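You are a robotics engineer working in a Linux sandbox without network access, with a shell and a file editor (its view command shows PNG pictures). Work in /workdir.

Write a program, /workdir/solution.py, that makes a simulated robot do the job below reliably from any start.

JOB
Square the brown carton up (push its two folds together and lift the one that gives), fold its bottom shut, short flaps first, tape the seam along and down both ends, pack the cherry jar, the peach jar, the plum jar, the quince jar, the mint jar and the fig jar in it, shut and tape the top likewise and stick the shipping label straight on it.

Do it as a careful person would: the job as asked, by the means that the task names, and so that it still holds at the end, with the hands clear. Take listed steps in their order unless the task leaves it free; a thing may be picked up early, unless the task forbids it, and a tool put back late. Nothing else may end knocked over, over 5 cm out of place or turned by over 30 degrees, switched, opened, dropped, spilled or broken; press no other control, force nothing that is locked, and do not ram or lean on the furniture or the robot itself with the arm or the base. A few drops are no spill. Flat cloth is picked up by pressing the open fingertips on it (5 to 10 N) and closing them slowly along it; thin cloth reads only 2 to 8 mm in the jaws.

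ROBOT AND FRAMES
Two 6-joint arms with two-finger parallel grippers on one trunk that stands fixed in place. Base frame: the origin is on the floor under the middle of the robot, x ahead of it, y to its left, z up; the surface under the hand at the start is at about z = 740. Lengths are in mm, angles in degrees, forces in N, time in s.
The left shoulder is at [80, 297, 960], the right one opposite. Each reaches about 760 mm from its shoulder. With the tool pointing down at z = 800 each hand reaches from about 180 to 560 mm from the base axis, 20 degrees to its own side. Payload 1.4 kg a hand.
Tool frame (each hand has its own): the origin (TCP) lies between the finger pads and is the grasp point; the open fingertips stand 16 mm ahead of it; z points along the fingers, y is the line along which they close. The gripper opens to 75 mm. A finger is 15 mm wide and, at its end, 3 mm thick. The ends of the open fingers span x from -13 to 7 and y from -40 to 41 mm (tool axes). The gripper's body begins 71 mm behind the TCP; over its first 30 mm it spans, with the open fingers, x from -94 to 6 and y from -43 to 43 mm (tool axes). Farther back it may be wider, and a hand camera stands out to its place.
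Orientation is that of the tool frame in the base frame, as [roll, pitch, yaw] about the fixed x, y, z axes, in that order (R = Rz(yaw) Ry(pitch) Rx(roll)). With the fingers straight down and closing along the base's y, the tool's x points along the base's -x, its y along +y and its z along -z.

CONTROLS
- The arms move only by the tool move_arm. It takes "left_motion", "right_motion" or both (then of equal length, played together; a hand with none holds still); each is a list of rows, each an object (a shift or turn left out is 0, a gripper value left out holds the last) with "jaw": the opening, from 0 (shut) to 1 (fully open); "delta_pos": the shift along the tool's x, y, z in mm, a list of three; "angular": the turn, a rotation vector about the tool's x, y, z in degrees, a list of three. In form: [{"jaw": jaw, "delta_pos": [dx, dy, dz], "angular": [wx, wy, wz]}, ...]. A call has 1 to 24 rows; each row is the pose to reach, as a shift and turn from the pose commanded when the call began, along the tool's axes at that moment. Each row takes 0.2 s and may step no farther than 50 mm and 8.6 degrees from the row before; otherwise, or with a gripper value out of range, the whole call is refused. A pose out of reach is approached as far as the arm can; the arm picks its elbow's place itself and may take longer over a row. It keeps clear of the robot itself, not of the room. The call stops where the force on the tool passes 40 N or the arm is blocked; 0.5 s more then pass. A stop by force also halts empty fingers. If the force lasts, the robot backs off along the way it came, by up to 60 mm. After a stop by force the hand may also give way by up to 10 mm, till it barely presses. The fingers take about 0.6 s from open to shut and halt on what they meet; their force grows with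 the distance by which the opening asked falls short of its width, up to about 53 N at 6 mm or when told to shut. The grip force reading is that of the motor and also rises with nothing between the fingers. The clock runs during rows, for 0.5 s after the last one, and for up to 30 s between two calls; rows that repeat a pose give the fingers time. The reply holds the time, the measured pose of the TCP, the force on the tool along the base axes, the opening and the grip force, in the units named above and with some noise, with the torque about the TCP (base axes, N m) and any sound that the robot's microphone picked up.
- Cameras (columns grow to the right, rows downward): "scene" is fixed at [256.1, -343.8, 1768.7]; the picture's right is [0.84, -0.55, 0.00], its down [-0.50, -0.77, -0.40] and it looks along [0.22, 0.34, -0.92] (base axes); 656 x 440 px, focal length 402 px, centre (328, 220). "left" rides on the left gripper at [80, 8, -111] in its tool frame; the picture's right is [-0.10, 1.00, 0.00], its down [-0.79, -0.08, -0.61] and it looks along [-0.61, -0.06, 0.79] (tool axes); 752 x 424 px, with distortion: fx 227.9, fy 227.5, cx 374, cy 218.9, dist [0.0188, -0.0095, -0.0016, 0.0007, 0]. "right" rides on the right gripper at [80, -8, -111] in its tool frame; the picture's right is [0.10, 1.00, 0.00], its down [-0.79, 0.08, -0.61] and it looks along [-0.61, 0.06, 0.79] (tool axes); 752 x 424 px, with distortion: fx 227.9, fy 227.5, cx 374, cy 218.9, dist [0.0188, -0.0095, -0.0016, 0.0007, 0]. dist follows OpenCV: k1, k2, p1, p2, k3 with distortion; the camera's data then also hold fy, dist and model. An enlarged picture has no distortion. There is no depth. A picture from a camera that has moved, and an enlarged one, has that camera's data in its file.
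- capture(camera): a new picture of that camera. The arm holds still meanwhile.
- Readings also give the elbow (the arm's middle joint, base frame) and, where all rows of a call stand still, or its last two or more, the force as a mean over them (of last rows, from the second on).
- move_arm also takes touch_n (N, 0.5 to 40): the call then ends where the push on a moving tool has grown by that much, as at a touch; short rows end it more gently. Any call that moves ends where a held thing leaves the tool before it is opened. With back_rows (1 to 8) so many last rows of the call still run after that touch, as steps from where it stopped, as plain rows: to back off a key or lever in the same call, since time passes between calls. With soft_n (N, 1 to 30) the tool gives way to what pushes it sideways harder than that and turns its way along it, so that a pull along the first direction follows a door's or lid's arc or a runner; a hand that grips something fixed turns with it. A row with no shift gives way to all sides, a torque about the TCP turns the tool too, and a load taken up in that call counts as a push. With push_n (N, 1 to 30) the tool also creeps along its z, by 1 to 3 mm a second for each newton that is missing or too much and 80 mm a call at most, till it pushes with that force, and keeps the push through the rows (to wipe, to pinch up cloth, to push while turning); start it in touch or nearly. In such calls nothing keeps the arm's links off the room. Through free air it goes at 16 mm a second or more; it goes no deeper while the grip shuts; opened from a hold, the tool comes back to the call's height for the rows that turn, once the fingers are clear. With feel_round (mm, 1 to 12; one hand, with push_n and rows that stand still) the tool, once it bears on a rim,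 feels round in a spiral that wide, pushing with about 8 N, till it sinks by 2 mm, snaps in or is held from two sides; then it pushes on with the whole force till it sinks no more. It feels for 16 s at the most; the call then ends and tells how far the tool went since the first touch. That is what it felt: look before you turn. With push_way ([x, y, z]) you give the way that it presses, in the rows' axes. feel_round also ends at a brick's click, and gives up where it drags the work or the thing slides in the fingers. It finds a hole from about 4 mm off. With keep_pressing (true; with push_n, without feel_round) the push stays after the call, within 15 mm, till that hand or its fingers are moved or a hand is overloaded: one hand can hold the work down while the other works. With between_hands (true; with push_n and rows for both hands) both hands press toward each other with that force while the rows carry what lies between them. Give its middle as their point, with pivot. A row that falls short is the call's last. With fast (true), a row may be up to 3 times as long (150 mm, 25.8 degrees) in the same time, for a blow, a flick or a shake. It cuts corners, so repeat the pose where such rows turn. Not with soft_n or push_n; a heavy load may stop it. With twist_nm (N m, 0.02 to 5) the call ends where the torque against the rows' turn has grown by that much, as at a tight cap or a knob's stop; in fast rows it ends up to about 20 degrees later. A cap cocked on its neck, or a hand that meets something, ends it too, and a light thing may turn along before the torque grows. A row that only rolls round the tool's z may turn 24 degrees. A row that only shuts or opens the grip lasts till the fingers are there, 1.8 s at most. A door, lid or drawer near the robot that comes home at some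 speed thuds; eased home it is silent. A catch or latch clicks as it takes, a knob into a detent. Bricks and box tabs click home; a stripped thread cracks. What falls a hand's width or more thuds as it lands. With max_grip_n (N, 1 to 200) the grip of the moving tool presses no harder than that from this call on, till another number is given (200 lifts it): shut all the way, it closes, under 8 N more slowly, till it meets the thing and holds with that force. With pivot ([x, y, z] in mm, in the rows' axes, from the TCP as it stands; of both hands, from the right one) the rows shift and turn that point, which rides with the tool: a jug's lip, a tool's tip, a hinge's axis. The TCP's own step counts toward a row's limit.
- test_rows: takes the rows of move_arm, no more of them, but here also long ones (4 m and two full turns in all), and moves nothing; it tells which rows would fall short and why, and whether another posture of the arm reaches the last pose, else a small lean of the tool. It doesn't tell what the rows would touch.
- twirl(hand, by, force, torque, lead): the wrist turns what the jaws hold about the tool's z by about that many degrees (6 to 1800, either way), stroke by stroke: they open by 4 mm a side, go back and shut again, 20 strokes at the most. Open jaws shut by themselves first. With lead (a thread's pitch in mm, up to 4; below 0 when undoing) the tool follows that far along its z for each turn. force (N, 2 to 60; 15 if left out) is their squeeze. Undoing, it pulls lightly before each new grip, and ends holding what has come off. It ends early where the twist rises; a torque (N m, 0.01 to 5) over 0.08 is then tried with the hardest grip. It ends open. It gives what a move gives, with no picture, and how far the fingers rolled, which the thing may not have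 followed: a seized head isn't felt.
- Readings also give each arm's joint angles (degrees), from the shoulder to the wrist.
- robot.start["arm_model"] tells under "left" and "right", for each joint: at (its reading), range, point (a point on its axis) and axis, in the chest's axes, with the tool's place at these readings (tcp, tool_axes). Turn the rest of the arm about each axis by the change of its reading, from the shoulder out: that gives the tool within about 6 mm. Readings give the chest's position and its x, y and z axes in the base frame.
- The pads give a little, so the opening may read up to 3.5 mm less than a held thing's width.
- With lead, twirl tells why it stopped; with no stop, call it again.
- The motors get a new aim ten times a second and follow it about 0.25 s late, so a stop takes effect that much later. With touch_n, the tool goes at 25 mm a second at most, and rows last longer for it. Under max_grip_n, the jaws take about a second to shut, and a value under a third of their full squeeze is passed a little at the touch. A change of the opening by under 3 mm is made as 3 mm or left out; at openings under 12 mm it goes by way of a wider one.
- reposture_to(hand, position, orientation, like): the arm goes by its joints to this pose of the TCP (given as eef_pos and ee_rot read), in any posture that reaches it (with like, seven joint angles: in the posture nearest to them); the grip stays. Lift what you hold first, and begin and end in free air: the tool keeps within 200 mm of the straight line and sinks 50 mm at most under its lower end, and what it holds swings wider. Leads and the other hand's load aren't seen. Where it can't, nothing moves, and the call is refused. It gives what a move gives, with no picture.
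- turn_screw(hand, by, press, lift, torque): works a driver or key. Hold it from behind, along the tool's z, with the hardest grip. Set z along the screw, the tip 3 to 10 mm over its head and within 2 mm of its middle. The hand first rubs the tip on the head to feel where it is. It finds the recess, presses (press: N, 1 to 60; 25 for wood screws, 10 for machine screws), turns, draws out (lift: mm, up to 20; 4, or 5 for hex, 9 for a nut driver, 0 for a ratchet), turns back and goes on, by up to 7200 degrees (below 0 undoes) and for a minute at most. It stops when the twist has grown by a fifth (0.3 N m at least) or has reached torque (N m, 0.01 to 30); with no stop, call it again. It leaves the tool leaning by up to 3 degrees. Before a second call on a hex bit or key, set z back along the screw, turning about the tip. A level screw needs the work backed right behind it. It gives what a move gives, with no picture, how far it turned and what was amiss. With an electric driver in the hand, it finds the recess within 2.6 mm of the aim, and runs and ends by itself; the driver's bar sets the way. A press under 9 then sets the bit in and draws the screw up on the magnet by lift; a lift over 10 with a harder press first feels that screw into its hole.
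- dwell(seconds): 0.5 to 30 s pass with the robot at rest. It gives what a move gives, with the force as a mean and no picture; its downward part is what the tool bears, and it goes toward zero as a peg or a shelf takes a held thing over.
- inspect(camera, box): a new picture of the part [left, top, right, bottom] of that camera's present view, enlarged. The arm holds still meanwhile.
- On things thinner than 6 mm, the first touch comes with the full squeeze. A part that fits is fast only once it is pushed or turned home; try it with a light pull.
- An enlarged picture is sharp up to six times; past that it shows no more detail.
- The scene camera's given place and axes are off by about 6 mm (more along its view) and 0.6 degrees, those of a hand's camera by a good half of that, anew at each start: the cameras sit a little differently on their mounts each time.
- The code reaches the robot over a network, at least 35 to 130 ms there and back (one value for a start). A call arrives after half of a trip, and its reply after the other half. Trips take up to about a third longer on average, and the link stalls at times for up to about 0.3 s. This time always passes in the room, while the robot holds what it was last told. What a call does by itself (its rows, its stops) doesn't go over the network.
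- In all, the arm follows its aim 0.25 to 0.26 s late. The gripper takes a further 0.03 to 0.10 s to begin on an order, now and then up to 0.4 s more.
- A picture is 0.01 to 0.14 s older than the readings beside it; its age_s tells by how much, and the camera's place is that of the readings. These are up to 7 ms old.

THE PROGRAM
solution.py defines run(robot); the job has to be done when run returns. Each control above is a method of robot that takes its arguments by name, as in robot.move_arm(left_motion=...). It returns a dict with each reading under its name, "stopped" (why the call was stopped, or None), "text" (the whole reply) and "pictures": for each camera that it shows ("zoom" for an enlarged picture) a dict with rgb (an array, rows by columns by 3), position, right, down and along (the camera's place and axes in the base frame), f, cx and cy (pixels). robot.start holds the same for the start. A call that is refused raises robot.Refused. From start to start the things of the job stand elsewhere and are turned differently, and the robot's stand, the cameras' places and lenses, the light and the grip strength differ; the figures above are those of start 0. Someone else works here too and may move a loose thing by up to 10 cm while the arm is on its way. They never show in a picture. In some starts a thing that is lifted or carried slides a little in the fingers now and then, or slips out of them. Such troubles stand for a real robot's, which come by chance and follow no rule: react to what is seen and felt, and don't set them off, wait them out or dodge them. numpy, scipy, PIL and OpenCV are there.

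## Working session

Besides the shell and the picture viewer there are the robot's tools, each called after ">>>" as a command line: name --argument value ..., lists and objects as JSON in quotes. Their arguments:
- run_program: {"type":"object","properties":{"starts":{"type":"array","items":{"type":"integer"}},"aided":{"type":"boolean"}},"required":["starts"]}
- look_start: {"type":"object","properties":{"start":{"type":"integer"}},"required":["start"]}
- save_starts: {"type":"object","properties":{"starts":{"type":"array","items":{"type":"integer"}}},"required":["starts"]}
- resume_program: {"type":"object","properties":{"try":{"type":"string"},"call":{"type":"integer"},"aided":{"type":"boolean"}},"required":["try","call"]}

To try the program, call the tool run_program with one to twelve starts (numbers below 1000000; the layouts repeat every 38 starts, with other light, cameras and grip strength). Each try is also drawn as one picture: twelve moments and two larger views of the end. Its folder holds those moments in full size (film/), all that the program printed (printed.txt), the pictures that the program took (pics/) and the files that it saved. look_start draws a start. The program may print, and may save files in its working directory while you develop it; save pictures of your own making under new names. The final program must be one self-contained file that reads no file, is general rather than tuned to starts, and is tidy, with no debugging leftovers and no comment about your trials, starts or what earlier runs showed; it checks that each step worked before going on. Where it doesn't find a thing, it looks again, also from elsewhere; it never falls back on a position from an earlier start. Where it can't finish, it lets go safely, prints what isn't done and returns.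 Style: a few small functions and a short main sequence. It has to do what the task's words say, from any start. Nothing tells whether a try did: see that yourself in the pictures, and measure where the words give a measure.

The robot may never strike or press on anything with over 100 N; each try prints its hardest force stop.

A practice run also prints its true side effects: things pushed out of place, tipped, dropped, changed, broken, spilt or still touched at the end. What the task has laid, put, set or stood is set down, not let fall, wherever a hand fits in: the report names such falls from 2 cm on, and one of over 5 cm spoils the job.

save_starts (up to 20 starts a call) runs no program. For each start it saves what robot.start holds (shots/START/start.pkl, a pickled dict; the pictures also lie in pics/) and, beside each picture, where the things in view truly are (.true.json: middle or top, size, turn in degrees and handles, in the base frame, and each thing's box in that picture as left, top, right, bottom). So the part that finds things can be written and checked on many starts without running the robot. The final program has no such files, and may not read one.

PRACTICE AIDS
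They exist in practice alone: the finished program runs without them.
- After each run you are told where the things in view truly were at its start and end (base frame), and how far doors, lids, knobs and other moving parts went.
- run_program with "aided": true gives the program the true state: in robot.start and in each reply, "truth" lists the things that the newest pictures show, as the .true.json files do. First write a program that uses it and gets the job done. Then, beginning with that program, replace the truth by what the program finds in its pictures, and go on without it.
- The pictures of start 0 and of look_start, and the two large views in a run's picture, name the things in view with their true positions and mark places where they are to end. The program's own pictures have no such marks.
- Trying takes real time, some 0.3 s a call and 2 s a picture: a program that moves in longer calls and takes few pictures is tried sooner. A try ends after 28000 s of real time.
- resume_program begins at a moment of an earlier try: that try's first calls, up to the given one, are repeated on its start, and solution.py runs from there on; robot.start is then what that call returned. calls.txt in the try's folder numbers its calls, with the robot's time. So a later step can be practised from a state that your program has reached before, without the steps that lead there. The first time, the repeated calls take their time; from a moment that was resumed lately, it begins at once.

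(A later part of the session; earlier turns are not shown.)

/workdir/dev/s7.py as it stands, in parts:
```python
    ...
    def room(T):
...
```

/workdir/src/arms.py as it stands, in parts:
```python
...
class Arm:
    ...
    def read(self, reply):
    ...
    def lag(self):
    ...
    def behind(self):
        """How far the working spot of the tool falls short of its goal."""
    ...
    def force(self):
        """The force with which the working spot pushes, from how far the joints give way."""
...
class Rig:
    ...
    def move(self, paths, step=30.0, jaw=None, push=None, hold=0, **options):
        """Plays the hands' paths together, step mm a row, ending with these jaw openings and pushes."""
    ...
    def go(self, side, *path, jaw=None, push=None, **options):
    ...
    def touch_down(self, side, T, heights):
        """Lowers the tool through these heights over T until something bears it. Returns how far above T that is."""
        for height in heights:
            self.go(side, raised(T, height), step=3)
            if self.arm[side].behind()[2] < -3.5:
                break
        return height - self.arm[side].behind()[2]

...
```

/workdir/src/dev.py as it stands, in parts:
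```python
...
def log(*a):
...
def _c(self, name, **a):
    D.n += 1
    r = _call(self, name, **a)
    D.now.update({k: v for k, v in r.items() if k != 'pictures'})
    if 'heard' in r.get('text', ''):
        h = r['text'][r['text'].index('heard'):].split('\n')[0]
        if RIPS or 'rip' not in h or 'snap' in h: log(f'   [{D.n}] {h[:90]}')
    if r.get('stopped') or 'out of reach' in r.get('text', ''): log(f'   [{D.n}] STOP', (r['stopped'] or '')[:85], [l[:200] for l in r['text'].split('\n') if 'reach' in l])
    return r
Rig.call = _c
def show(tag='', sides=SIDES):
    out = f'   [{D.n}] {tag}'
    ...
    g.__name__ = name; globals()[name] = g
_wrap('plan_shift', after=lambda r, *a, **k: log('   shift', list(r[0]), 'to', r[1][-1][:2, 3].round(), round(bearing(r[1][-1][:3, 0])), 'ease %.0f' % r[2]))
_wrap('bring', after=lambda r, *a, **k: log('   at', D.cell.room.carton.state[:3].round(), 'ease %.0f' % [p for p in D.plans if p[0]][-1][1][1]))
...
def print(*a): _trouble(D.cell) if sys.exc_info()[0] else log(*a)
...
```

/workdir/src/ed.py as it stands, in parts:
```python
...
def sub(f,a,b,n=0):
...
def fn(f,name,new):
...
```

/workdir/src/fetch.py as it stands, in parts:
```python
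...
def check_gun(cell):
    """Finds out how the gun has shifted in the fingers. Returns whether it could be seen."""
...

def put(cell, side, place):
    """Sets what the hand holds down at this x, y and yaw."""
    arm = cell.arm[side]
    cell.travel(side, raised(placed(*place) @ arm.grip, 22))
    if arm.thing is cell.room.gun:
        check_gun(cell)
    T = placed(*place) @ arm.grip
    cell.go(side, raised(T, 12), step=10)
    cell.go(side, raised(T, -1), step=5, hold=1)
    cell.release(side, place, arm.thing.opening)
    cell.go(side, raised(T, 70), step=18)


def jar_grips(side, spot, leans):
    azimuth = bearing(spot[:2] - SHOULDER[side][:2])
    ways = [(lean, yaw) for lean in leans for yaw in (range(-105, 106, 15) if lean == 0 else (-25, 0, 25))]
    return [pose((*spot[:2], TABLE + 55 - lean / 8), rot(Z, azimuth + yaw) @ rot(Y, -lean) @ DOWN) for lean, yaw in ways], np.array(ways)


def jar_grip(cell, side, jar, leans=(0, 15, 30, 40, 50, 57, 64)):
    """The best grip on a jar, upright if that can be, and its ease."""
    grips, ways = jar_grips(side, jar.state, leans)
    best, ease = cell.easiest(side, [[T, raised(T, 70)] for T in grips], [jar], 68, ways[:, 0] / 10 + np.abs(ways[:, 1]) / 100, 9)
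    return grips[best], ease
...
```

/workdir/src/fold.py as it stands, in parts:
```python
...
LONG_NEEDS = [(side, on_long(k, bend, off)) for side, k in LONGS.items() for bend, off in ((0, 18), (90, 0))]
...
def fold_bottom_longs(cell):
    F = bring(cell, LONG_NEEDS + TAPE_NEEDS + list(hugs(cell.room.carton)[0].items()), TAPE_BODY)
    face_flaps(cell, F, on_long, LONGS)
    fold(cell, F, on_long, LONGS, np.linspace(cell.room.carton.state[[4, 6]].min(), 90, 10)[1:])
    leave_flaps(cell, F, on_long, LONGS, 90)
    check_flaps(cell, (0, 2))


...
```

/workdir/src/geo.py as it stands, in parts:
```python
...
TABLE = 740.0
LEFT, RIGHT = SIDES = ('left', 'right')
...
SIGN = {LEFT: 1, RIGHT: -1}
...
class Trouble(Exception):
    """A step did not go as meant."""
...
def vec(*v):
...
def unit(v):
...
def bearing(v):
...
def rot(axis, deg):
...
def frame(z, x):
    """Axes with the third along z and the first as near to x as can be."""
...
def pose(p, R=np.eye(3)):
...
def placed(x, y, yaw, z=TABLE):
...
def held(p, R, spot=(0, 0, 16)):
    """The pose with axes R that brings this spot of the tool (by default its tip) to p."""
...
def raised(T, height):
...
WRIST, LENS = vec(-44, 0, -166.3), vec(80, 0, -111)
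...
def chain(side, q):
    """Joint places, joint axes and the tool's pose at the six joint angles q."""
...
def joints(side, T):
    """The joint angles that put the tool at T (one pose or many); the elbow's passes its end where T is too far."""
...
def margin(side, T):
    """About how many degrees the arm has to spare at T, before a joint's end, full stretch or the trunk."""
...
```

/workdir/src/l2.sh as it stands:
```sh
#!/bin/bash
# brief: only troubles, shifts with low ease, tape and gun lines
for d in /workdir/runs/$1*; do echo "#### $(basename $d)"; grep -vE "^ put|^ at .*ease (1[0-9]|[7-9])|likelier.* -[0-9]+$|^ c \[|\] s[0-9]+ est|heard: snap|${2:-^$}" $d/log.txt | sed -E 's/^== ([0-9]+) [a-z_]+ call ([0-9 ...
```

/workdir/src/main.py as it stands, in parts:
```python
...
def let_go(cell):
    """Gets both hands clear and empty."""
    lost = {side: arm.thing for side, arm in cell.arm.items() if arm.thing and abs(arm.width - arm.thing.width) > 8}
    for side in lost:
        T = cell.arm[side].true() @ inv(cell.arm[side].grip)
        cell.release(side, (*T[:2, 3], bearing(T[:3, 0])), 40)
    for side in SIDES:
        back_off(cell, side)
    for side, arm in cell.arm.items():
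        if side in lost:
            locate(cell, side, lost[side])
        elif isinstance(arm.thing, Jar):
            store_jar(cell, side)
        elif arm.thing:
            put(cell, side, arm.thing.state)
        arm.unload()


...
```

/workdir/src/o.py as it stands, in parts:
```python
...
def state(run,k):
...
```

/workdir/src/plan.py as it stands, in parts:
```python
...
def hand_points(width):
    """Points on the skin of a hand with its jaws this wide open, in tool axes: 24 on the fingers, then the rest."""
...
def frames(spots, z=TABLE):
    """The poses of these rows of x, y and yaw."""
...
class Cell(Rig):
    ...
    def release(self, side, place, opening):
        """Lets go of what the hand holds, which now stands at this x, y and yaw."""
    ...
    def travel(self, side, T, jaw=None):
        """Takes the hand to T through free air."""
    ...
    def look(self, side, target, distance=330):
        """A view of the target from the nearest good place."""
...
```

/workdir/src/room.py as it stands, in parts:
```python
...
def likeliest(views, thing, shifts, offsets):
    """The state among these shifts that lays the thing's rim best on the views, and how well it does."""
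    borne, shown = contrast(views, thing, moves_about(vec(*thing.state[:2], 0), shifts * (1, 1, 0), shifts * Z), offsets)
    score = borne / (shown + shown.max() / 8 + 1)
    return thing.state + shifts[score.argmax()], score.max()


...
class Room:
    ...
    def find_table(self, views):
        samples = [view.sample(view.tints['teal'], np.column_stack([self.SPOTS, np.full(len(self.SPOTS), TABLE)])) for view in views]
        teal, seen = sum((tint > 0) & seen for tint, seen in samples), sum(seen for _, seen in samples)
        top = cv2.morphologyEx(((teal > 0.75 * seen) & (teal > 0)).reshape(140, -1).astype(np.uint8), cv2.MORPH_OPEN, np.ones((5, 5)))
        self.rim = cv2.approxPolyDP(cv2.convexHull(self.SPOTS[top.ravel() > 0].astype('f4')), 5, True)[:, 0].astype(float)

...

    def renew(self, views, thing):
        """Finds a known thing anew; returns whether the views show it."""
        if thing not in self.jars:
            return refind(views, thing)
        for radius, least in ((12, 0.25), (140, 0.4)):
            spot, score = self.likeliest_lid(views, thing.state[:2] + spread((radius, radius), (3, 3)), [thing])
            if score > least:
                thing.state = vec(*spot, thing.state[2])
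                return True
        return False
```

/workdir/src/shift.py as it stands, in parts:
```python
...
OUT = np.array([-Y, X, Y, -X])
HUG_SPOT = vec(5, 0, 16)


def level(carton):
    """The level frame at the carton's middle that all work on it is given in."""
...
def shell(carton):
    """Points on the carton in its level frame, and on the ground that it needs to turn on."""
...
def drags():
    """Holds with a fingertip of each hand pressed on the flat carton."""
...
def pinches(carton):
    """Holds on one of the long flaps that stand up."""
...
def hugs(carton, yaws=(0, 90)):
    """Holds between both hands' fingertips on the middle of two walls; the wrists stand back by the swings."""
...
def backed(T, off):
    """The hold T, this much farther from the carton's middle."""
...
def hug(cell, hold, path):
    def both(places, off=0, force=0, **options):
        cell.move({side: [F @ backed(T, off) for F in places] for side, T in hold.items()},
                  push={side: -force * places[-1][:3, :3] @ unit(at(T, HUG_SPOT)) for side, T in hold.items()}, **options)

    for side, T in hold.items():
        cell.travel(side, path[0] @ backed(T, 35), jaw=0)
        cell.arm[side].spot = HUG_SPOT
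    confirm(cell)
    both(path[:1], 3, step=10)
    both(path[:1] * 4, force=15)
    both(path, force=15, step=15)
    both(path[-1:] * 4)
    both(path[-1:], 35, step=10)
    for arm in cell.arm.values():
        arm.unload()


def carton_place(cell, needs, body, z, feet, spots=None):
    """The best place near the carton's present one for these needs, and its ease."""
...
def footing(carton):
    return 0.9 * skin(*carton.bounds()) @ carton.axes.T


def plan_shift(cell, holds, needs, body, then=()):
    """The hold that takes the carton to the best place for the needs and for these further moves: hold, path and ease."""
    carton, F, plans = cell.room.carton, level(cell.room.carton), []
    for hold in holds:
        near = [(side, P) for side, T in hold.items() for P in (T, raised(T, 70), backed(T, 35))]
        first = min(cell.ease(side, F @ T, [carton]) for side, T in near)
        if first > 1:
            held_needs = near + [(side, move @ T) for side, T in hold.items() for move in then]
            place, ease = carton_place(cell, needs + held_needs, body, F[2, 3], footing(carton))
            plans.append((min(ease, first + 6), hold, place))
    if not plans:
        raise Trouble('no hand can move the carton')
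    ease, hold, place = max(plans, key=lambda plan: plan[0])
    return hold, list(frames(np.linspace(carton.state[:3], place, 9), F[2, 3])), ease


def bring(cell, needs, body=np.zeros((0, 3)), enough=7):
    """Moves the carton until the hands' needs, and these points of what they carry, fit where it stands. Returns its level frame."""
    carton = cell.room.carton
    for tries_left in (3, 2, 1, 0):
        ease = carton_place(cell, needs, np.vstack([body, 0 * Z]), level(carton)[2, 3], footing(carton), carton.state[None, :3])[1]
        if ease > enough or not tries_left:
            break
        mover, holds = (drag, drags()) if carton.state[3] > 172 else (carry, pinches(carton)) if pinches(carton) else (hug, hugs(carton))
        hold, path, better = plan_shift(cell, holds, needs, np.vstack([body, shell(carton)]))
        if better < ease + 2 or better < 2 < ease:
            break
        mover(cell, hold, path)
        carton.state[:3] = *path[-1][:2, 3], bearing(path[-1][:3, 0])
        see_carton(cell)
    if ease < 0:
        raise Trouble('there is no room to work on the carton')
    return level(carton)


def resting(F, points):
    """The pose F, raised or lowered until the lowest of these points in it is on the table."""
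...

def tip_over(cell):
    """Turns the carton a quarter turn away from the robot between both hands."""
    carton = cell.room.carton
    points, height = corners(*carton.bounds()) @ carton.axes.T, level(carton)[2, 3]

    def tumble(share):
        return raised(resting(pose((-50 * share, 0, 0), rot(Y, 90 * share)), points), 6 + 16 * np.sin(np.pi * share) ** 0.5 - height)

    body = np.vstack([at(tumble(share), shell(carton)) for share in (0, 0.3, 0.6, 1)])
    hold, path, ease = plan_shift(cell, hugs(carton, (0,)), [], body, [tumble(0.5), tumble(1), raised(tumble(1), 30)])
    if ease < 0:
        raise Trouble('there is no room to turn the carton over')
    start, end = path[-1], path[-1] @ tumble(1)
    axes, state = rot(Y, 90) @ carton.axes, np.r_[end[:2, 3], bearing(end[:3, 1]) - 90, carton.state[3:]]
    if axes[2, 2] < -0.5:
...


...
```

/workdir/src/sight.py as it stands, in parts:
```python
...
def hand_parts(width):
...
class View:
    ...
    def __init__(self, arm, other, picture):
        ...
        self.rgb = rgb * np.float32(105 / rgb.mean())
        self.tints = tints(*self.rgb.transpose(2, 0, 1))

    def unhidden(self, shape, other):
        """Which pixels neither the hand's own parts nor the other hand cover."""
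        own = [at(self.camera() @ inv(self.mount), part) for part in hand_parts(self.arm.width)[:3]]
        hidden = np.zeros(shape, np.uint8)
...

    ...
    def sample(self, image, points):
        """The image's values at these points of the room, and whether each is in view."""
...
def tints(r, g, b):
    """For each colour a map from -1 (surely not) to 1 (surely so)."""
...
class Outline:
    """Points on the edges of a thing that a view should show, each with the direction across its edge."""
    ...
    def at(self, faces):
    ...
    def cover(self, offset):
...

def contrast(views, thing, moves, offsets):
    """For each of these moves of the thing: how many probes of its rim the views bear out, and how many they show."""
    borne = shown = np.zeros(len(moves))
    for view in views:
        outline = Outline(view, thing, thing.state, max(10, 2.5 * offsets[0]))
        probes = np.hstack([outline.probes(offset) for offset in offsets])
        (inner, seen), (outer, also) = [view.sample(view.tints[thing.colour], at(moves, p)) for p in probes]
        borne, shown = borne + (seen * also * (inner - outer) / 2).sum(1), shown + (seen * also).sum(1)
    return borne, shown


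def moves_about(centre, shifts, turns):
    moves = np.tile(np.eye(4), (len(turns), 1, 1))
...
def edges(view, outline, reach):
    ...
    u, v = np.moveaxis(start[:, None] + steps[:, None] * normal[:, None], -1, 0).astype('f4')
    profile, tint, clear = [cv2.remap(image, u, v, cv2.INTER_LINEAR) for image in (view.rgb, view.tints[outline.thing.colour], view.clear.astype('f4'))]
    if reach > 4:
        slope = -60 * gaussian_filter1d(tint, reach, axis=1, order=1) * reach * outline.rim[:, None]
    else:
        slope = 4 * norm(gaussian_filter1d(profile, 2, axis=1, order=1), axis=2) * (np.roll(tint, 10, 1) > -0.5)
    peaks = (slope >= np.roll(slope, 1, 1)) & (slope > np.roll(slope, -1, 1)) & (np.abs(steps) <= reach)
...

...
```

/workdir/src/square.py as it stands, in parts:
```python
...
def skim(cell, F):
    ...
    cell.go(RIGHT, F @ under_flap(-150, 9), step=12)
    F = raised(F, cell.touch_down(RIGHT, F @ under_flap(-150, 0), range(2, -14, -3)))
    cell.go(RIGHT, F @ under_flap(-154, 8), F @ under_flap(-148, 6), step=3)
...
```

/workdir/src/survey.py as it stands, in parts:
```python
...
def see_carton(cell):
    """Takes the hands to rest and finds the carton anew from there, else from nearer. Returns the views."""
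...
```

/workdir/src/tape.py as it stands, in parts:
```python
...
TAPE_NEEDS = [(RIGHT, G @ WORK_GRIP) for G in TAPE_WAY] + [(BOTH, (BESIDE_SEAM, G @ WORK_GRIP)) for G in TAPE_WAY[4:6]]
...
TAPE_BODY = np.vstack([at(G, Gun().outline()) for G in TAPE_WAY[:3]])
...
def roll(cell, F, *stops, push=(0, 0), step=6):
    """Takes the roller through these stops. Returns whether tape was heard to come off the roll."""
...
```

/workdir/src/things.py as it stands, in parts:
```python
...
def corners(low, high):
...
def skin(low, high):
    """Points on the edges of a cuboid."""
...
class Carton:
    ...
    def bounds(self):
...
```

```bash
cd /workdir/src; cat ed.py | head -12; ./e <<'E'
# memory
sub('sight.py',"        self.tints = tints(*self.rgb.transpose(2, 0, 1))\n","")
fn('sight.py','tints','''def tint(view, colour):
    """A map of the view from -1 (surely not this colour) to 1 (surely so)."""
    r, g, b = view.rgb.transpose(2, 0, 1)
    total = r + g + b + 20
    warm, red = (r - b) / total, (r - g) / total
    scores = {'card': lambda: np.minimum((warm - 0.03) / 0.04, (0.2 - red) / 0.04), 'red': lambda: ((r - 2 * g + b) / total - 0.12) / 0.08,
              'white': lambda: (view.rgb.min(2) - 125) / 45, 'teal': lambda: np.minimum((-warm - 0.04) / 0.03, (-red - 0.045) / 0.025)}
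    return np.clip(scores[colour](), -1, 1)
''')
fn('sight.py','contrast','''def contrast(views, thing, moves, offsets):
    """For each of these moves of the thing: how many probes of its rim the views bear out, and how many they show."""
    borne, shown = np.zeros((2, len(moves)))
    for view in views:
        outline, image = Outline(view, thing, thing.state, max(10, 2.5 * offsets[0])), tint(view, thing.colour)
        probes = np.hstack([outline.probes(offset) for offset in offsets])
        for part in np.array_split(np.arange(len(moves)), len(moves) // 2000 + 1):
            (inner, seen), (outer, also) = [view.sample(image, at(moves[part], p)) for p in probes]
            borne[part] += (seen * also * (inner - outer) / 2).sum(1)
            shown[part] += (seen * also).sum(1)
    return borne, shown
''')
sub('sight.py',"profile, tint, clear = [cv2.remap(image, u, v, cv2.INTER_LINEAR) for image in (view.rgb, view.tints[outline.thing.colour], view.clear.astype('f4'))]","profile, shade, clear = [cv2.remap(image, u, v, cv2.INTER_LINEAR) for image in (view.rgb, tint(view, outline.thing.colour), view.clear.astype('f4'))]")
sub('sight.py',"gaussian_filter1d(tint, reach","gaussian_filter1d(shade, reach")
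sub('sight.py',"np.roll(tint, 10, 1)","np.roll(shade, 10, 1)")
sub('room.py',"view.sample(view.tints['teal'],","view.sample(tint(view, 'teal'),")
sub('room.py',"sum((tint > 0) & seen for tint, seen in samples)","sum((shade > 0) & seen for shade, seen in samples)")
sub('sight.py',"for part in hand_parts(self.arm.width)[:3]]","for part in hand_parts(self.arm.width)[:3] + [self.arm.load] * isinstance(self.arm.thing, Jar)]")
sub('sight.py',"Which pixels neither the hand's own parts nor the other hand cover.","Which pixels neither the hand's own parts, a jar in it nor the other hand cover.")
# touch
sub('arms.py',"if self.arm[side].behind()[2] < -3.5:","if self.arm[side].behind()[2] < -3.5 or self.arm[side].force()[2] < -9:")
sub('square.py',"range(2, -14, -3)","range(2, -14, -2)")
# jars
sub('room.py',"""                return True
        return False""","""                return True
            if score > -0.05 and radius == 12 and hidden_stays:
                break
        return False""")
sub('room.py','''    def renew(self, views, thing):
        """Finds a known thing anew; returns whether the views show it."""''','''    def renew(self, views, thing, hidden_stays=False):
        """Finds a known thing anew; returns whether the views show it. With hidden_stays, a jar whose place is hidden is not sought elsewhere."""''')
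fn('fetch.py','put','''def put(cell, side, place):
    """Sets what the hand holds down at this x, y and yaw."""
    arm = cell.arm[side]
    cell.travel(side, raised(placed(*place) @ arm.grip, 70))
    if arm.thing is cell.room.gun:
        check_gun(cell)
    T = placed(*place) @ arm.grip
    if cell.touch_down(side, T, (62, 55)) > 60:
        raise Trouble(f'something stands where the {arm.thing.name} is to go')
    cell.go(side, raised(T, 12), step=10)
    cell.go(side, raised(T, -1), step=5, hold=1)
    cell.release(side, place, arm.thing.opening)
    cell.go(side, raised(T, 70), step=18)


def follow_jars(cell, side):
    """Looks whether the jars on the table are still where they are thought to be."""
    jars = [jar for jar in cell.room.jars if jar not in cell.room.lifted]
    if jars:
        views = [cell.look(side, vec(*np.mean([jar.state[:2] for jar in jars], 0), TABLE + 40), 380)]
        for jar in jars:
            cell.room.renew(views, jar, True)
''')
sub('main.py',"""        elif isinstance(arm.thing, Jar):
""","""        elif isinstance(arm.thing, Jar):
            follow_jars(cell, side)
""")
# holds
sub('shift.py',"HUG_SPOT = vec(5, 0, 16)\n","""HUG_SPOT = vec(5, 0, 16)
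HUG_AXES = {side: frame(-0.72 * k * Y - 0.69 * Z, -X) @ rot(Y, -7) for side, k in SIGN.items()}
HUG_OUT = {side: k * HUG_AXES[side][1] for side, k in SIGN.items()}
""")
fn('shift.py','hugs','''def hugs(yaws=(0, 90), middle=0 * Z):
    """Holds between both hands' fingertips on two walls; the wrists stand back by the swings."""
    return [{side: pose(middle, rot(Z, yaw)) @ held(k * (115.5 if yaw else 80.5) * Y, rot(Y, swing) @ HUG_AXES[side], HUG_SPOT)
             for (side, k), swing in zip(SIGN.items(), swings)} for yaw in yaws for swings in ((-62, -40), (-55, -48), (-45, -58), (-35, -35), (-15, -15))]
''')
fn('shift.py','backed','')
sub('shift.py',"""        cell.move({side: [F @ backed(T, off) for F in places] for side, T in hold.items()},
                  push={side: -force * places[-1][:3, :3] @ unit(at(T, HUG_SPOT)) for side, T in hold.items()}, **options)""",
"""        cell.move({side: [F @ T @ pose(off * HUG_OUT[side]) for F in places] for side, T in hold.items()},
                  push={side: -force * (places[-1] @ T)[:3, :3] @ HUG_OUT[side] for side, T in hold.items()}, **options)""")
sub('shift.py',"cell.travel(side, path[0] @ backed(T, 35), jaw=0)","cell.travel(side, path[0] @ T @ pose(35 * HUG_OUT[side]), jaw=0)")
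sub('shift.py',"return 0.9 * skin(","return 0.75 * skin(")
fn('shift.py','plan_shift','''def ways_to_move(carton):
    """The movers and holds that suit the carton as it is. An open tube would fold up in a hug."""
    if carton.state[3] > 172:
        return [(drag, hold) for hold in drags()]
    shut = max(carton.state[[4, 6]].min(), carton.state[8]) > 40
    return [(carry, hold) for hold in pinches(carton)] + [(hug, hold) for hold in hugs() if shut]


def plan_shift(cell, ways, needs, body, then=()):
    """The way that takes the carton to the best place for the needs and for these further moves: mover, hold, place and ease."""
    carton, F, plans = cell.room.carton, level(cell.room.carton), []
    for mover, hold in ways:
        near = [(side, P) for side, T in hold.items() for P in (T, T @ pose(35 * HUG_OUT[side]) if mover is hug else raised(T, 70))]
        first = min(cell.ease(side, F @ T, [carton]) for side, T in near)
        if first > -1:
            held_needs = near + [(side, move @ T) for side, T in hold.items() for move in then]
            place, ease = carton_place(cell, needs + held_needs, body, F[2, 3], footing(carton))
            plans.append((mover, hold, place, min(ease, 3 * first + 4)))
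    if not plans:
        raise Trouble('no hand can move the carton')
    return max(plans, key=lambda plan: min(plan[3], 15) + 2 * (plan[0] is carry))


def path_to(carton, place):
    return list(frames(np.linspace(carton.state[:3], place, 9), level(carton)[2, 3]))
''')
fn('shift.py','bring','''def bring(cell, needs, body=np.zeros((0, 3)), enough=7):
    """Moves the carton until the hands' needs, and these points of what they carry, fit where it stands. Returns its level frame."""
    carton, miss = cell.room.carton, 0
    for tries_left in (3, 2, 1, 0):
        ease = carton_place(cell, needs, np.vstack([body, 0 * Z]), level(carton)[2, 3], footing(carton), carton.state[None, :3])[1]
        if ease > enough or not tries_left:
            break
        mover, hold, place, better = plan_shift(cell, ways_to_move(carton), needs, np.vstack([body, shell(carton)]))
        if better < ease + 2 or better < 2 < ease:
            break
        aim = place + miss
        mover(cell, hold, path_to(carton, aim))
        carton.state[:3] = aim
        see_carton(cell)
        miss = 0.7 * np.clip(aim - carton.state[:3], (-20, -20, -6), (20, 20, 6))
    if ease < -1:
        raise Trouble('there is no room to work on the carton')
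    return level(carton)
''')
fn('shift.py','tip_over','''def tumble(carton, axle):
    """The poses, in the carton's level frame, through which it swings a quarter turn about this rising axle, hangs, and is set down."""
    points = corners(*carton.bounds()) @ carton.axes.T
    poses = [raised(resting(held(axle, rot(Y, angle), axle), points), -level(carton)[2, 3]) for angle in range(0, 91, 5)]
    heights = np.array([at(P, axle)[2] for P in poses])
    swing = [raised(P, lift) for P, lift in zip(poses, np.maximum.accumulate(heights) - heights + np.linspace(8, 14, len(poses)))]
    return swing + swing[-1:] * 8 + [raised(poses[-1], 20), raised(poses[-1], 8), raised(poses[-1], -3)]


def tip_over(cell):
    """Turns the carton a quarter turn away from the robot. It is held behind its centre of mass, so that its weight swings it the same way."""
    carton = cell.room.carton
    lying = carton.axes[2, 2] < 0.5
    axle = vec(-30, 0, 0) if lying else vec(-45, 0, -12)
    moves = tumble(carton, axle)
    body = np.vstack([at(move, shell(carton)) for move in moves[::6] + moves[-1:]])
    _, hold, place, ease = plan_shift(cell, [(hug, hold) for hold in hugs((0,), axle)], [], body, [moves[10], moves[18], moves[-1]])
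    if ease < 0:
        raise Trouble('there is no room to turn the carton over')
    path = path_to(carton, place)
    end, form = (*(path[-1] @ moves[-1])[:2, 3], place[2]), carton.state[3:]
    carton.else_forms = [(np.eye(3), np.r_[end, form]), (rot(Y, 90), np.r_[end, form]), (np.eye(3), np.r_[end, 180 - form[0], form[[5, 8, 7, 6, 1, 4, 3, 2]]])]
    hug(cell, hold, [path[0], *[raised(F, 8) for F in path], *[path[-1] @ move for move in moves]])
    carton.axes, carton.state = carton.else_forms.pop(1 + lying)
    see_carton(cell)
''')
sub('fold.py',"list(hugs(cell.room.carton)[0].items())","list(hugs()[0].items())")
sub('dev.py',"log('   shift', list(r[0]), 'to', r[1][-1][:2, 3].round(), round(bearing(r[1][-1][:3, 0])), 'ease %.0f' % r[2]))","log('   shift', r[0].__name__, ''.join(s[0] for s in r[1]), D.cell.room.carton.state[:3].round(), 'to', r[2].round(), 'ease %.0f' % r[3]))")
sub('dev.py',"(r['stopped'] or '')[:85], [l[:200] for l in r['text'].split('\\n') if 'reach' in l])","(r['stopped'] or '')[:85], [l[:200] for l in r['text'].split('\\n') if 'reach' in l]); open('stops.txt', 'a').write(f'[{D.n}] ' + r['text'] + '\\n' + str({s: (A.lag().round(1), A.angles) for s, A in self.arm.items()}) + '\\n')")
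E
grep -n "backed\|tints" *.py | grep -v "^t[0-9]\|^x[0-9]"; cat b.py
```

```text
import re
def _p(f): return f if f.endswith('.py') else f+'.py'
def sub(f,a,b,n=0):
    f=_p(f); s=open(f).read(); assert a in s,(f,a); open(f,'w').write(s.replace(a,b) if n==0 else s.replace(a,b,n))
def fn(f,name,new):
    f=_p(f); s=open(f).read(); m=re.search(rf'^( *)def {name}\(.*?\n(?=\n+(?! {{5,}})\S|\n+\1(?:def |[^ \n])|\Z)',s,re.S|re.M); assert m,(f,name)
    ind=len(m.group(1)); L=s[m.start():].split('\n'); k=1
    while k<len(L) and (not L[k].strip() or len(L[k])-len(L[k].lstrip())>ind): k+=1
    while not L[k-1].strip(): k-=1
    open(f,'w').write(s[:m.start()]+new.strip('\n')+'\n'+'\n'.join(L[k:]))
#!/usr/bin/env python3
"""b.py final | b.py LAST [RUN_startN:step] [extra.py ...]"""
import sys,base64,zlib,re
P='geo arms sight things room plan survey fetch shift square fold tape pack main'.split()
src=''.join(open(f'/workdir/src/{p}.py').read() for p in P)
if sys.argv[1]!='final':
    st={}; extra=''
    for a in sys.argv[2:]:
        if ':' in a:
            run,k=a.split(':'); st[a]=(int(k),base64.b64encode(zlib.compress(open(f'/workdir/runs/{run}/mark{k}.pkl','rb').read())).decode())
            print(run,re.findall(rf'== {k} \w+ call \d+',open(f'/workdir/runs/{run}/log.txt').read()))
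        else: extra+=open('/workdir/src/'+a).read()
    src+=open('/workdir/src/dev.py').read()+f'\nLAST={int(sys.argv[1])}\nSTATE={st!r}\n'+extra
open('/workdir/solution.py','w').write(src); compile(src,'solution.py','exec'); print(src.count('\n'),'lines')
```

```bash
cd /workdir/src; ./e <<'E'
sub('fetch.py',"(62, 55)) > 60","(62, 56, 50)) > 56")
E
python3 - <<'E'
import re
s=open('shift.py').read(); s=re.sub(r'\n{4,}','\n\n\n',s); open('shift.py','w').write(s)
E
cat > t28.py <<'E'
from o import *
import o
class Stop(Exception): pass
def fake(cell,hold,path):
    print(len(path),[ (s,margin(s,np.array([F@T for F in path])).min().round()) for s,T in hold.items()], path[9][:3,3].round(), path[-1][:3,3].round(), [at(F@hold[LEFT],HUG_SPOT).round() for F in (path[9],path[28],path[-1])])
o.hug=fake; o.see_carton=lambda c:None
for run in ('093_start2','093_start4','093_start7','093_start5'):
    c=state(run,7); t=time.time(); o.tip_over(c); print(c.room.carton.state); o.tip_over(c); print(c.room.carton.state,c.room.carton.axes[2],round(time.time()-t))
c=state('093_start5',10); t=time.time(); r=o.plan_shift(c,o.ways_to_move(c.room.carton),LONG_NEEDS+TAPE_NEEDS,np.vstack([TAPE_BODY,shell(c.room.carton)])); print(r[2:],time.time()-t)
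E
python3 t28.py
```

```text
40 [('left', np.float64(11.0)), ('right', np.float64(9.0))] [405. -20. 869.] [372. -16. 851.] [array([371.,  66., 857.]), array([371.,  66., 947.]), array([371.,  66., 896.])]
[372.3 -15.7  -7.5  90.3  90.   90.   90.   90.    0.    0.    0.    0. ]
40 [('left', np.float64(8.0)), ('right', np.float64(11.0))] [405.   0. 862.] [375.   4. 785.] [array([386.,  84., 862.]), array([386.,  84., 892.]), array([386.,  84., 815.])]
[375.3   3.9  -7.5  89.7   0.    0.    0.    0.   90.   90.   90.   90. ] [0. 0. 1.] 4
40 [('left', np.float64(10.0)), ('right', np.float64(9.0))] [405.  20. 869.] [372.  20. 851.] [array([360., 100., 857.]), array([360., 100., 947.]), array([360., 100., 896.])]
[372.   20.    0.   90.6  90.   90.   90.   90.    0.    0.    0.    0. ]
40 [('left', np.float64(6.0)), ('right', np.float64(14.0))] [420.  40. 862.] [390.  40. 785.] [array([390., 120., 862.]), array([390., 120., 892.]), array([390., 120., 815.])]
[390.   40.    0.   89.4   0.    0.    0.    0.   90.   90.   90.   90. ] [0. 0. 1.] 5
40 [('left', np.float64(10.0)), ('right', np.float64(9.0))] [405.  20. 869.] [372.  20. 851.] [array([360., 100., 857.]), array([360., 100., 947.]), array([360., 100., 896.])]
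[372.   20.    0.   89.4  90.   90.   90.   90.    0.    0.    0.    0. ]
40 [('left', np.float64(6.0)), ('right', np.float64(13.0))] [405.   0. 862.] [375.   0. 785.] [array([375.,  80., 862.]), array([375.,  80., 892.]), array([375.,  80., 815.])]
[375.    0.    0.   90.6   0.    0.    0.    0.   90.   90.   90.   90. ] [0. 0. 1.] 5
40 [('left', np.float64(10.0)), ('right', np.float64(9.0))] [405.  20. 869.] [372.  20. 851.] [array([360., 100., 857.]), array([360., 100., 947.]), array([360., 100., 896.])]
[372.   20.    0.   89.5  90.   90.   90.   90.    0.    0.    0.    0. ]
40 [('left', np.float64(6.0)), ('right', np.float64(13.0))] [405.   0. 862.] [375.   0. 785.] [array([375.,  80., 862.]), array([375.,  80., 892.]), array([375.,  80., 815.])]
[375.    0.    0.   90.5   0.    0.    0.    0.   90.   90.   90.   90. ] [0. 0. 1.] 4
(array([ 420. , -100. ,  -52.5]), np.float64(2.7637558792659296)) 1.212735891342163
```

```bash
cd /workdir/src; ./b.py 7 093_start7:7 093_start31:2 w.py
```

```text
093_start7 ['== 7 turn_over call 310']
093_start31 ['== 2 park_gun call 97']
2065 lines
```

>>> resume_program --try "093_start7" --call 310 --aided true

```text
start 7: the program ran to its end; ended at 750 s after 31 calls; force stops 0; side effects: none; picture: runs/094_start7/film.png
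truly, at the start (base frame, mm): brown carton middle [443.0, 69.0, 742.0], turned -88.0 degrees; cherry jar middle [330.0, 224.0, 770.0], turned 34.0 degrees; brown carton inside top [403.0, 68.0, 818.0], turned -88.0 degrees; peach jar middle [481.0, 487.0, 770.0], turned -6.0 degrees; plum jar middle [356.0, 324.0, 770.0], turned 22.0 degrees; quince jar middle [528.0, 405.0, 770.0], turned 143.0 degrees; mint jar middle [319.0, 437.0, 770.0], turned -148.0 degrees; fig jar middle [552.0, 218.0, 770.0], turned 137.0 degrees; shipping label middle [534.0, -477.0, 815.0], turned -74.0 degrees; brown carton front bottom flap middle [359.0, 66.0, 742.0], turned to 0.0 degrees (shut 90.0, open 0.0); brown carton left bottom flap middle [361.0, 101.0, 748.0], turned to 0.0 degrees (shut 90.0, open 0.0); brown carton back bottom flap middle [365.0, -84.0, 751.0], turned to 0.0 degrees (shut 90.0, open 0.0); brown carton left wall middle [441.0, 104.0, 748.0], turned to 2.0 degrees (shut 90.0, open 0.0); brown carton back wall middle [449.0, -80.0, 751.0], turned to 178.0 degrees (shut 90.0, open 0.0); brown carton left top flap middle [521.0, 108.0, 748.0], turned to 0.0 degrees (shut 90.0, open 0.0); brown carton front top flap middle [527.0, 73.0, 742.0], turned to 0.0 degrees (shut 90.0, open 0.0)
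truly, at the end (base frame, mm): brown carton middle [387.0, 73.0, 787.0], turned -1.0 degrees; cherry jar middle [366.0, 583.0, 770.0], turned 21.0 degrees; brown carton inside top [387.0, -4.0, 748.0], turned -1.0 degrees; peach jar middle [481.0, 487.0, 770.0], turned -6.0 degrees; plum jar middle [356.0, 324.0, 770.0], turned 22.0 degrees; quince jar middle [305.0, 541.0, 770.0], turned -136.0 degrees; mint jar middle [319.0, 437.0, 770.0], turned -148.0 degrees; fig jar middle [424.0, 543.0, 770.0], turned -144.0 degrees; shipping label middle [534.0, -477.0, 815.0], turned -74.0 degrees; brown carton front top flap middle [387.0, 73.0, 871.0], turned to -0.2 degrees (shut 90.0, open 0.0); brown carton back top flap middle [386.0, -81.0, 872.0], turned to 0.3 degrees (shut 90.0, open 0.0); brown carton left top flap middle [275.0, -3.0, 868.0], turned to 0.0 degrees (shut 90.0, open 0.0); brown carton back wall middle [386.0, -81.0, 788.0], turned to 90.2 degrees (shut 90.0, open 0.0); brown carton left wall middle [275.0, -3.0, 788.0], turned to 89.8 degrees (shut 90.0, open 0.0); brown carton right top flap middle [498.0, -5.0, 868.0], turned to 0.4 degrees (shut 90.0, open 0.0); brown carton front bottom flap middle [387.0, 34.0, 742.0], turned to 90.2 degrees (shut 90.0, open 0.0)
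truly, parts that move: brown carton front bottom flap turns from 90 (shut) to 0 (open) degrees: 0 at the start, 0 to 90.4 on the way, 90.2 at the end; brown carton left bottom flap turns from 90 (shut) to 0 (open) degrees: 0 at the start, 0 to 137.9 on the way, 89.9 at the end; brown carton back bottom flap turns from 90 (shut) to 0 (open) degrees: 0 at the start, -43.3 to 90.4 on the way, 89.8 at the end; brown carton left wall turns from 90 (shut) to 0 (open) degrees: 2 at the start, 2 to 135 on the way, 89.8 at the end; brown carton back wall turns from 90 (shut) to 0 (open) degrees: 178 at the start, 45 to 178 on the way, 90.2 at the end; brown carton left top flap turns from 90 (shut) to 0 (open) degrees: 0 at the start, -0.6 to 0.4 on the way, 0 at the end; brown carton front top flap turns from 90 (shut) to 0 (open) degrees: 0 at the start, -1.9 to 1.2 on the way, -0.2 at the end; brown carton back top flap turns from 90 (shut) to 0 (open) degrees: 0 at the start, -4.6 to 4.2 on the way, 0.3 at the end
```

>>> resume_program --try "093_start31" --call 97 --aided true

```text
start 31: the program ran to its end; ended at 915 s after 389 calls; force stops 5, the hardest at 50 N; side effects: none; picture: runs/095_start31/film.png
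truly, at the start (base frame, mm): brown carton middle [507.0, 46.0, 742.0], turned -80.0 degrees; cherry jar middle [387.0, 243.0, 770.0], turned -21.0 degrees; brown carton inside top [468.0, 39.0, 818.0], turned -80.0 degrees; peach jar middle [287.0, 246.0, 770.0], turned 68.0 degrees; plum jar middle [432.0, 375.0, 770.0], turned 108.0 degrees; quince jar middle [567.0, 218.0, 770.0], turned 20.0 degrees; mint jar middle [651.0, 327.0, 770.0], turned -160.0 degrees; fig jar middle [539.0, 438.0, 770.0], turned 44.0 degrees; shipping label middle [530.0, -473.0, 815.0], turned -108.0 degrees; brown carton front bottom flap middle [424.0, 31.0, 742.0], turned to 0.0 degrees (shut 90.0, open 0.0); brown carton back bottom flap middle [450.0, -116.0, 751.0], turned to 0.0 degrees (shut 90.0, open 0.0); brown carton left bottom flap middle [422.0, 67.0, 748.0], turned to 0.0 degrees (shut 90.0, open 0.0); brown carton left wall middle [501.0, 80.0, 748.0], turned to 2.0 degrees (shut 90.0, open 0.0); brown carton back wall middle [532.0, -102.0, 751.0], turned to 178.0 degrees (shut 90.0, open 0.0); red tape gun middle [465.0, -307.0, 769.0], turned -3.0 degrees; brown carton left top flap middle [580.0, 94.0, 748.0], turned to 0.0 degrees (shut 90.0, open 0.0)
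truly, at the end (base frame, mm): brown carton middle [471.0, 14.0, 861.0], turned 146.0 degrees; cherry jar middle [276.0, 533.0, 770.0], turned 50.0 degrees; brown carton inside top [428.0, -50.0, 901.0], turned 146.0 degrees; peach jar middle [341.0, 468.0, 770.0], turned 66.0 degrees; mint jar middle [378.0, 543.0, 770.0], turned -84.0 degrees; fig jar middle [442.0, 461.0, 770.0], turned 6.0 degrees; shipping label middle [530.0, -473.0, 815.0], turned -108.0 degrees; brown carton back wall middle [385.0, -114.0, 861.0], turned to 90.1 degrees (shut 90.0, open 0.0); brown carton front top flap middle [471.0, 14.0, 778.0], turned to -1.0 degrees (shut 90.0, open 0.0); brown carton back bottom flap middle [406.0, -82.0, 907.0], turned to 90.1 degrees (shut 90.0, open 0.0); brown carton front bottom flap middle [449.0, -18.0, 907.0], turned to 90.3 degrees (shut 90.0, open 0.0); brown carton back top flap middle [385.0, -114.0, 778.0], turned to 0.8 degrees (shut 90.0, open 0.0); brown carton right bottom flap middle [367.0, -9.0, 903.0], turned to 90.0 degrees (shut 90.0, open 0.0); brown carton right wall middle [335.0, 12.0, 861.0], turned to 89.9 degrees (shut 90.0, open 0.0); brown carton right top flap middle [335.0, 12.0, 782.0], turned to 0.1 degrees (shut 90.0, open 0.0); brown carton left bottom flap middle [489.0, -91.0, 903.0], turned to 90.0 degrees (shut 90.0, open 0.0)
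truly, parts that move: brown carton front bottom flap turns from 90 (shut) to 0 (open) degrees: 0 at the start, 0 to 90.7 on the way, 90.3 at the end; brown carton back bottom flap turns from 90 (shut) to 0 (open) degrees: 0 at the start, -40.9 to 90.7 on the way, 90.1 at the end; brown carton left bottom flap turns from 90 (shut) to 0 (open) degrees: 0 at the start, 0 to 138.5 on the way, 90 at the end; brown carton left wall turns from 90 (shut) to 0 (open) degrees: 2 at the start, 2 to 135 on the way, 90.1 at the end; brown carton back wall turns from 90 (shut) to 0 (open) degrees: 178 at the start, 45 to 178 on the way, 90.1 at the end; brown carton left top flap turns from 90 (shut) to 0 (open) degrees: 0 at the start, -0.5 to 0 on the way, -0.4 at the end; brown carton front top flap turns from 90 (shut) to 0 (open) degrees: 0 at the start, -3.7 to 3.1 on the way, -1 at the end; brown carton back top flap turns from 90 (shut) to 0 (open) degrees: 0 at the start, -1.7 to 1.2 on the way, 0.8 at the end
```

```bash
cd /workdir/src; cat /workdir/runs/094*/log.txt | cut -c1-200; ./l2.sh 095; head -c 4500 /workdir/runs/095*/stops.txt
```

```text
== 7 turn_over call 310 t 0
 shift hug lr [443 -53 -35] to [405 20 0] ease 9
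 shift hug lr [373 17 0] to [405 0 0] ease 13
 [341] s7 est [374 -3 1 90 0 0 0 0] sup [0.95, 0.89, 0.86] true [387 -4 787] az -0 up 1.00 btf:0 bw:90 fbf:90 ftf:-0 ltf:0 lw:90 rtf:0
== 8 end call 341 t 750
#### 095_start31
=2@97  gun in hand [-6 0 0 22] 0.0 rest pitch 21.6 [-124 -36 31]
TROUBLE 1 something stands where the tape gun is to go put:1137 < park_gun:1225
 [105] | l [356 472 856] off [-5 3 3] P[0 -0 1] w68.0 | r [387 -512 821] off [1 -16 7] P[1 2 -11] w21.7
 [106] tr1 est [529 -34 10 178 0 0 0 0] sup [0.83] bw:178 lw:2
 truth {'cherry': [276.0, 533.0, 770.0], 'peach': [341.0, 468.0, 770.0], 'plum': [432.0, 375.0, 770.0], 'quince': [316.0, 587.0, 770.0], 'mint': [378.0, 543.0, 770.0], 'fig': [442.0, 461.0, 770.0], 'l
 gun in hand [-12.1 -1.1 -1.8 12.6] 0.28 rest pitch 13.9 [-131 -18 28]
 gun in hand [8.1 -0.1 0.1 11.1] 0.12 rest pitch 0.4 [-131 -36 29]
=3@141 TROUBLE 2 the flap is not in the fingers check_flap_held:1504 < open_tube:1520 < square_up:1563
 [170] | l [547 -25 803] off [-6 -2 5] P[-2 5 7] w0.0 | r [471 -125 777] off [0 2 3] P[7 3 -6] w0.0
 [171] tr2 est [529 -34 10 178 0 0 0 0] sup [0.77, 0.79, 0.75] bw:178 lw:2 
 [176] STOP stopped in row 16 (left hand): the arm was blocked; the commanded pose is now the mea []
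TROUBLE 3 stopped in row 16 (left hand): the arm was blocked check:323 < travel:934 < rest:941 < see_carton:1062
TROUBLE 4 the flap is not in the fingers check_flap_held:1504 < open_tube:1520 < square_up:1563
=4@297 =5@338 =6@375 =7@428 TROUBLE 5 stopped in row 21 (right hand): the force on the t check:323 < travel:934 < hug:1306 < tip_over:1405 < turn_over:1413
TROUBLE 6 stopped in row 21 (right hand): the force on the t check:323 < travel:934 < hug:1306 < tip_over:1405 < turn_over:1413
TROUBLE 7 stopped in row 21 (right hand): the force on the t check:323 < travel:934 < hug:1306 < tip_over:1405 < turn_over:1413
TROUBLE 8 stopped in row 21 (right hand): the force on the t check:323 < travel:934 < hug:1306 < tip_over:1405 < turn_over:1413
TROUBLE 9 stopped in row 21 (right hand): the force on the t check:323 < travel:934 < hug:1306 < tip_over:1405 < turn_over:1413
FAILED AssertionError() 
[176] time_s: 347.6
left_eef_pos: [260.9, 238.7, 1060.7]
left_ee_rot: [171.9, 28.4, 111.8]
left_force: [-1.8, 0.0, -3.7]
left_ft_torque: [-0.01, -0.07, -0.03]
left_grip_width: 0.0
left_grip_force: 40.7
left_joint angles: [11.5, -25.7, 0.0, 107.0, 75.3, 71.5, -50.8]
left_elbow: [-33.2, 319.1, 1198.1]
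right_eef_pos: [445.1, -127.6, 843.2]
right_ee_rot: [-130.4, 11.3, -59.7]
right_force: [1.3, 0.5, -0.9]
right_ft_torque: [-0.02, -0.02, -0.03]
right_grip_width: 0.0
right_grip_force: 41.1
right_joint angles: [25.7, 16.4, 0.0, 142.9, -29.0, 79.1, -84.3]
right_elbow: [144.9, -259.1, 1213.0]
left joints allow a turn about the tool's z of: [70.0, -190.0]
chest position: [0.0, 0.1, 960.1]
chest axes: [[1.0, 0.0, 0.0], [0.0, 1.0, 0.0], [0.0, 0.0, 1.0]]
stops so far: 1
stopped in row 16 (left hand): the arm was blocked; the commanded pose is now the measured one
{'left': (array([ 11.8,  99.5, -88.8,  -3.3,  -3.8,  92.5]), array([ 11.5, -25.7, 107. ,  75.3,  71.5, -50.8])), 'right': (array([-0.2, -0. , -0.2,  0.5, -0.5, -0.7]), array([ 25.7,  16.4, 142.9, -29. ,  79.1, -84.3]))}
[430] time_s: 788.6
left_eef_pos: [463.0, 83.3, 838.2]
left_ee_rot: [-119.4, 59.5, 162.4]
left_force: [-0.1, -0.1, -0.2]
left_ft_torque: [-0.02, -0.01, 0.05]
left_grip_width: 0.0
left_grip_force: 41.8
left_joint angles: [9.0, 40.3, 0.0, 114.2, -23.8, 22.4, -11.4]
left_elbow: [248.0, 269.8, 1160.8]
right_eef_pos: [315.9, -119.4, 874.4]
right_ee_rot: [132.8, 45.3, 144.5]
right_force: [1.4, -1.6, -4.4]
right_ft_torque: [0.08, 0.08, 0.13]
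right_grip_width: 0.0
right_grip_force: 0.1
right_joint angles: [37.2, -13.8, 0.0, 168.1, -34.8, 104.0, 43.8]
right_elbow: [26.0, -326.0, 1216.1]
right hand out of reach, approached as far as the arm can: row 20 (row 20: the arm would meet the robot's body; short by 9.0 mm and 0.0 degrees)
right joints allow a turn about the tool's z of: [50.0, -170.0]
chest position: [-0.1, 0.2, 960.0]
chest axes: [[1.0, 0.0, 0.0], [0.0, 1.0, 0.0], [0.0, 0.0, 1.0]]
stops so far: 2, the hardest at 48 N
stopped in row 21 (right hand): the force on the tool passed its limit at 48 N (the readings are from after the stop) (hand on the robot's body); the commanded pose is now the measured one
{'left': (array([ 0. ,  0.4, -0.4, -0.2, -0.4,  0.6]), array([  9. ,  40.3, 114.2, -23.8,  22.4, -11.4])), 'right': (array([-23.1, -15.1, -60.7, 108. , -34.3, -93.9]), array([ 37.2, -13.8, 168.1, -34.8, 104. ,  43.8]))}
[443] time_s: 817.6
left_eef_pos: [466.8, 82.3, 838.5]
left_ee_rot: [-119.9, 59.3, 161.7]
left_force: [-0.1, -0.4, 1.0]
left_ft_torque: [0.0, -0.03, -0.01]
left_grip_width: 0.0
left_grip_force: 41.5
left_joint angles: [9.2, 40.7, 0.0, 112.7, -21.9, 22.5, -12.1]
left_elbow: [250.0, 269.0, 1160.0]
right_eef_pos: [317.2, -123.5, 874.8]
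right_ee_rot: [132.8, 45.5, 143.0]
right_force: [-1.4, -3.5, -0.2]
right_ft_torque: [0.1, -0.09, 0.08]
right_grip_width: 0.0
right_grip_force: 0.1
right_joint angles: [37.2, -14.4, 0.0, 168.2, -34.2, 105.4, 44.4]
right_elbow: [24.0, -327.0, 1216.2]
right hand out of reach, approached as far as the arm can: row 20 (row 20: the arm would meet the robot's body; short by 7.0 mm and 0.0 degrees)
right joints allow a turn about the tool's z of: [50.0, -170.0]
chest position: [-0.1, 0.2, 960.0]
chest axes: [[1.0, 0.0, 0.0], [0.0, 1.0, 0.0], [0.0, 0.0, 1.0]]
stops so far: 3, the hardest at 48 N
stopped in row 21 (right hand): the force on the tool passed its limit at 46 N (the readings are from after the stop) (hand on the robot's body); the commanded pose is now the measured one
{'left': (array([-0.1,  0.4,  0.1, -1.2, -0.7,  0.9]), array([  9.2,  40.7, 112.7, -21.9,  22.5, -12.1])), 'right': (array([-23.5, -13.9, -61.2, 107.4, -35.7, -97.3]), array([ 37.2, -14.4, 168.2, -34.2, 105.4,  44.4]))}
[456] time_s: 847.9
left_eef_pos: [467.6, 81.8, 839.8]
left_ee_rot: [-119.4, 59.5, 162.1]
left_force: [-0.8, 0.6, -0.6]
left_ft_torque: [0.02, 0.0, 0.01]
left_grip_width: 0.0
left_grip_force: 41.6
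left_joint angles: [9.1, 40.8, 0.0, 112.6, -22.3, 22.2, -11.7]
left_elbow: [249.9, 268.8, 1159.8]
right_eef_pos: [317.6, -121.0, 874.9]
right_ee_rot: [132.2, 45.3, 143.4]
right_force: [-1.5, -2.3, -2.4]
right_ft_torque: [0.09, -0.02, 0.05]
right_grip_width: 0.0
right_grip_force: 0.0
right_joint angles: [36.9, -13.6, 0.0, 168.2, -35.3, 104.4, 44.2]
right_elbow: [26.0, -325.0, 1216.9]
right hand out of reach, approached as far as the arm can: row 20 (row 20: the arm would meet the robot's body; short by 5.0 mm and 0.0 degrees)
right joints
```

```bash
cd /workdir/src; cat > t29.py <<'E'
from o import *
T=pose((315.9,-119.4,874.4),Rotation.from_euler('xyz',[132.8,45.3,144.5],degrees=True).as_matrix())
print(margin(RIGHT,T)); print('wrist',at(T,WRIST),'lens',at(T,LENS)); P=at(T,hand_points(0)); print(P[P[:,0].argsort()[:6]]); print(chain(RIGHT,vec(37.2,-13.8,168.1,-34.8,104,43.8))[0].round())
c=state('095_start31',7); ca=c.room.carton; print(ca.state)
import o
def fake(cell,hold,path):
    s=RIGHT; E=path[0]@hold[s]@pose(35*HUG_OUT[s]); print('E',E[:3,3],joints(s,E),margin(s,E),at(E,WRIST),at(E,LENS)); 
    c.go=lambda side,*path,**k: print([(P[:3,3].round().tolist(),int(margin(s,P))) for P in path[::2]])
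    c.travel(s,E); raise SystemExit
o.hug=fake; o.tip_over(c)
E
python3 t29.py
```

```text
4.945066717136238
wrist [ 204.9 -190.1  985.2] lens [ 179.2 -121.9  870.6]
[[ 130.4 -102.3  881.7]
 [ 131.9 -143.4  856.9]
 [ 156.8 -121.1  914.4]
 [ 158.2 -162.2  889.6]
 [ 162.6 -159.1  993.3]
 [ 164.6 -213.9  960.3]]
[[  60. -300.  919.]
 [  76. -288.  960.]
 [  26. -326. 1216.]
 [ 153. -229. 1022.]
 [ 205. -190.  985.]
 [ 233. -179.  968.]]
[440.3 -55.9 -34.4  90.2  90.   90.   90.   90.    0.    0.    0.    0. ]
E [ 327.1 -132.8  860. ] [ 33.3  -5.  171.2 -48.9 102.9  44.8] 3.758256765256391 [ 209.8 -201.6  965.4] [ 190.5 -127.1  853.5]
[([286.0, -230.0, 1065.0], 21), ([306.0, -219.0, 1038.0], 33), ([322.0, -205.0, 1011.0], 27), ([333.0, -191.0, 985.0], 18), ([340.0, -176.0, 961.0], 17), ([343.0, -162.0, 940.0], 15), ([341.0, -149.0, 922.0], 13), ([336.0, -139.0, 908.0], 11), ([327.0, -133.0, 900.0], 8), ([329.0, -132.0, 879.0], 6), ([327.0, -133.0, 860.0], 3)]
```

```bash
cd /workdir/src; ./m.py 2 1 095_start31/tr5 095_start31/v5_3; ls /workdir/runs/095_start31/film | tail -3
```

```text
09_692s.png
10_813s.png
11_915s.png
```

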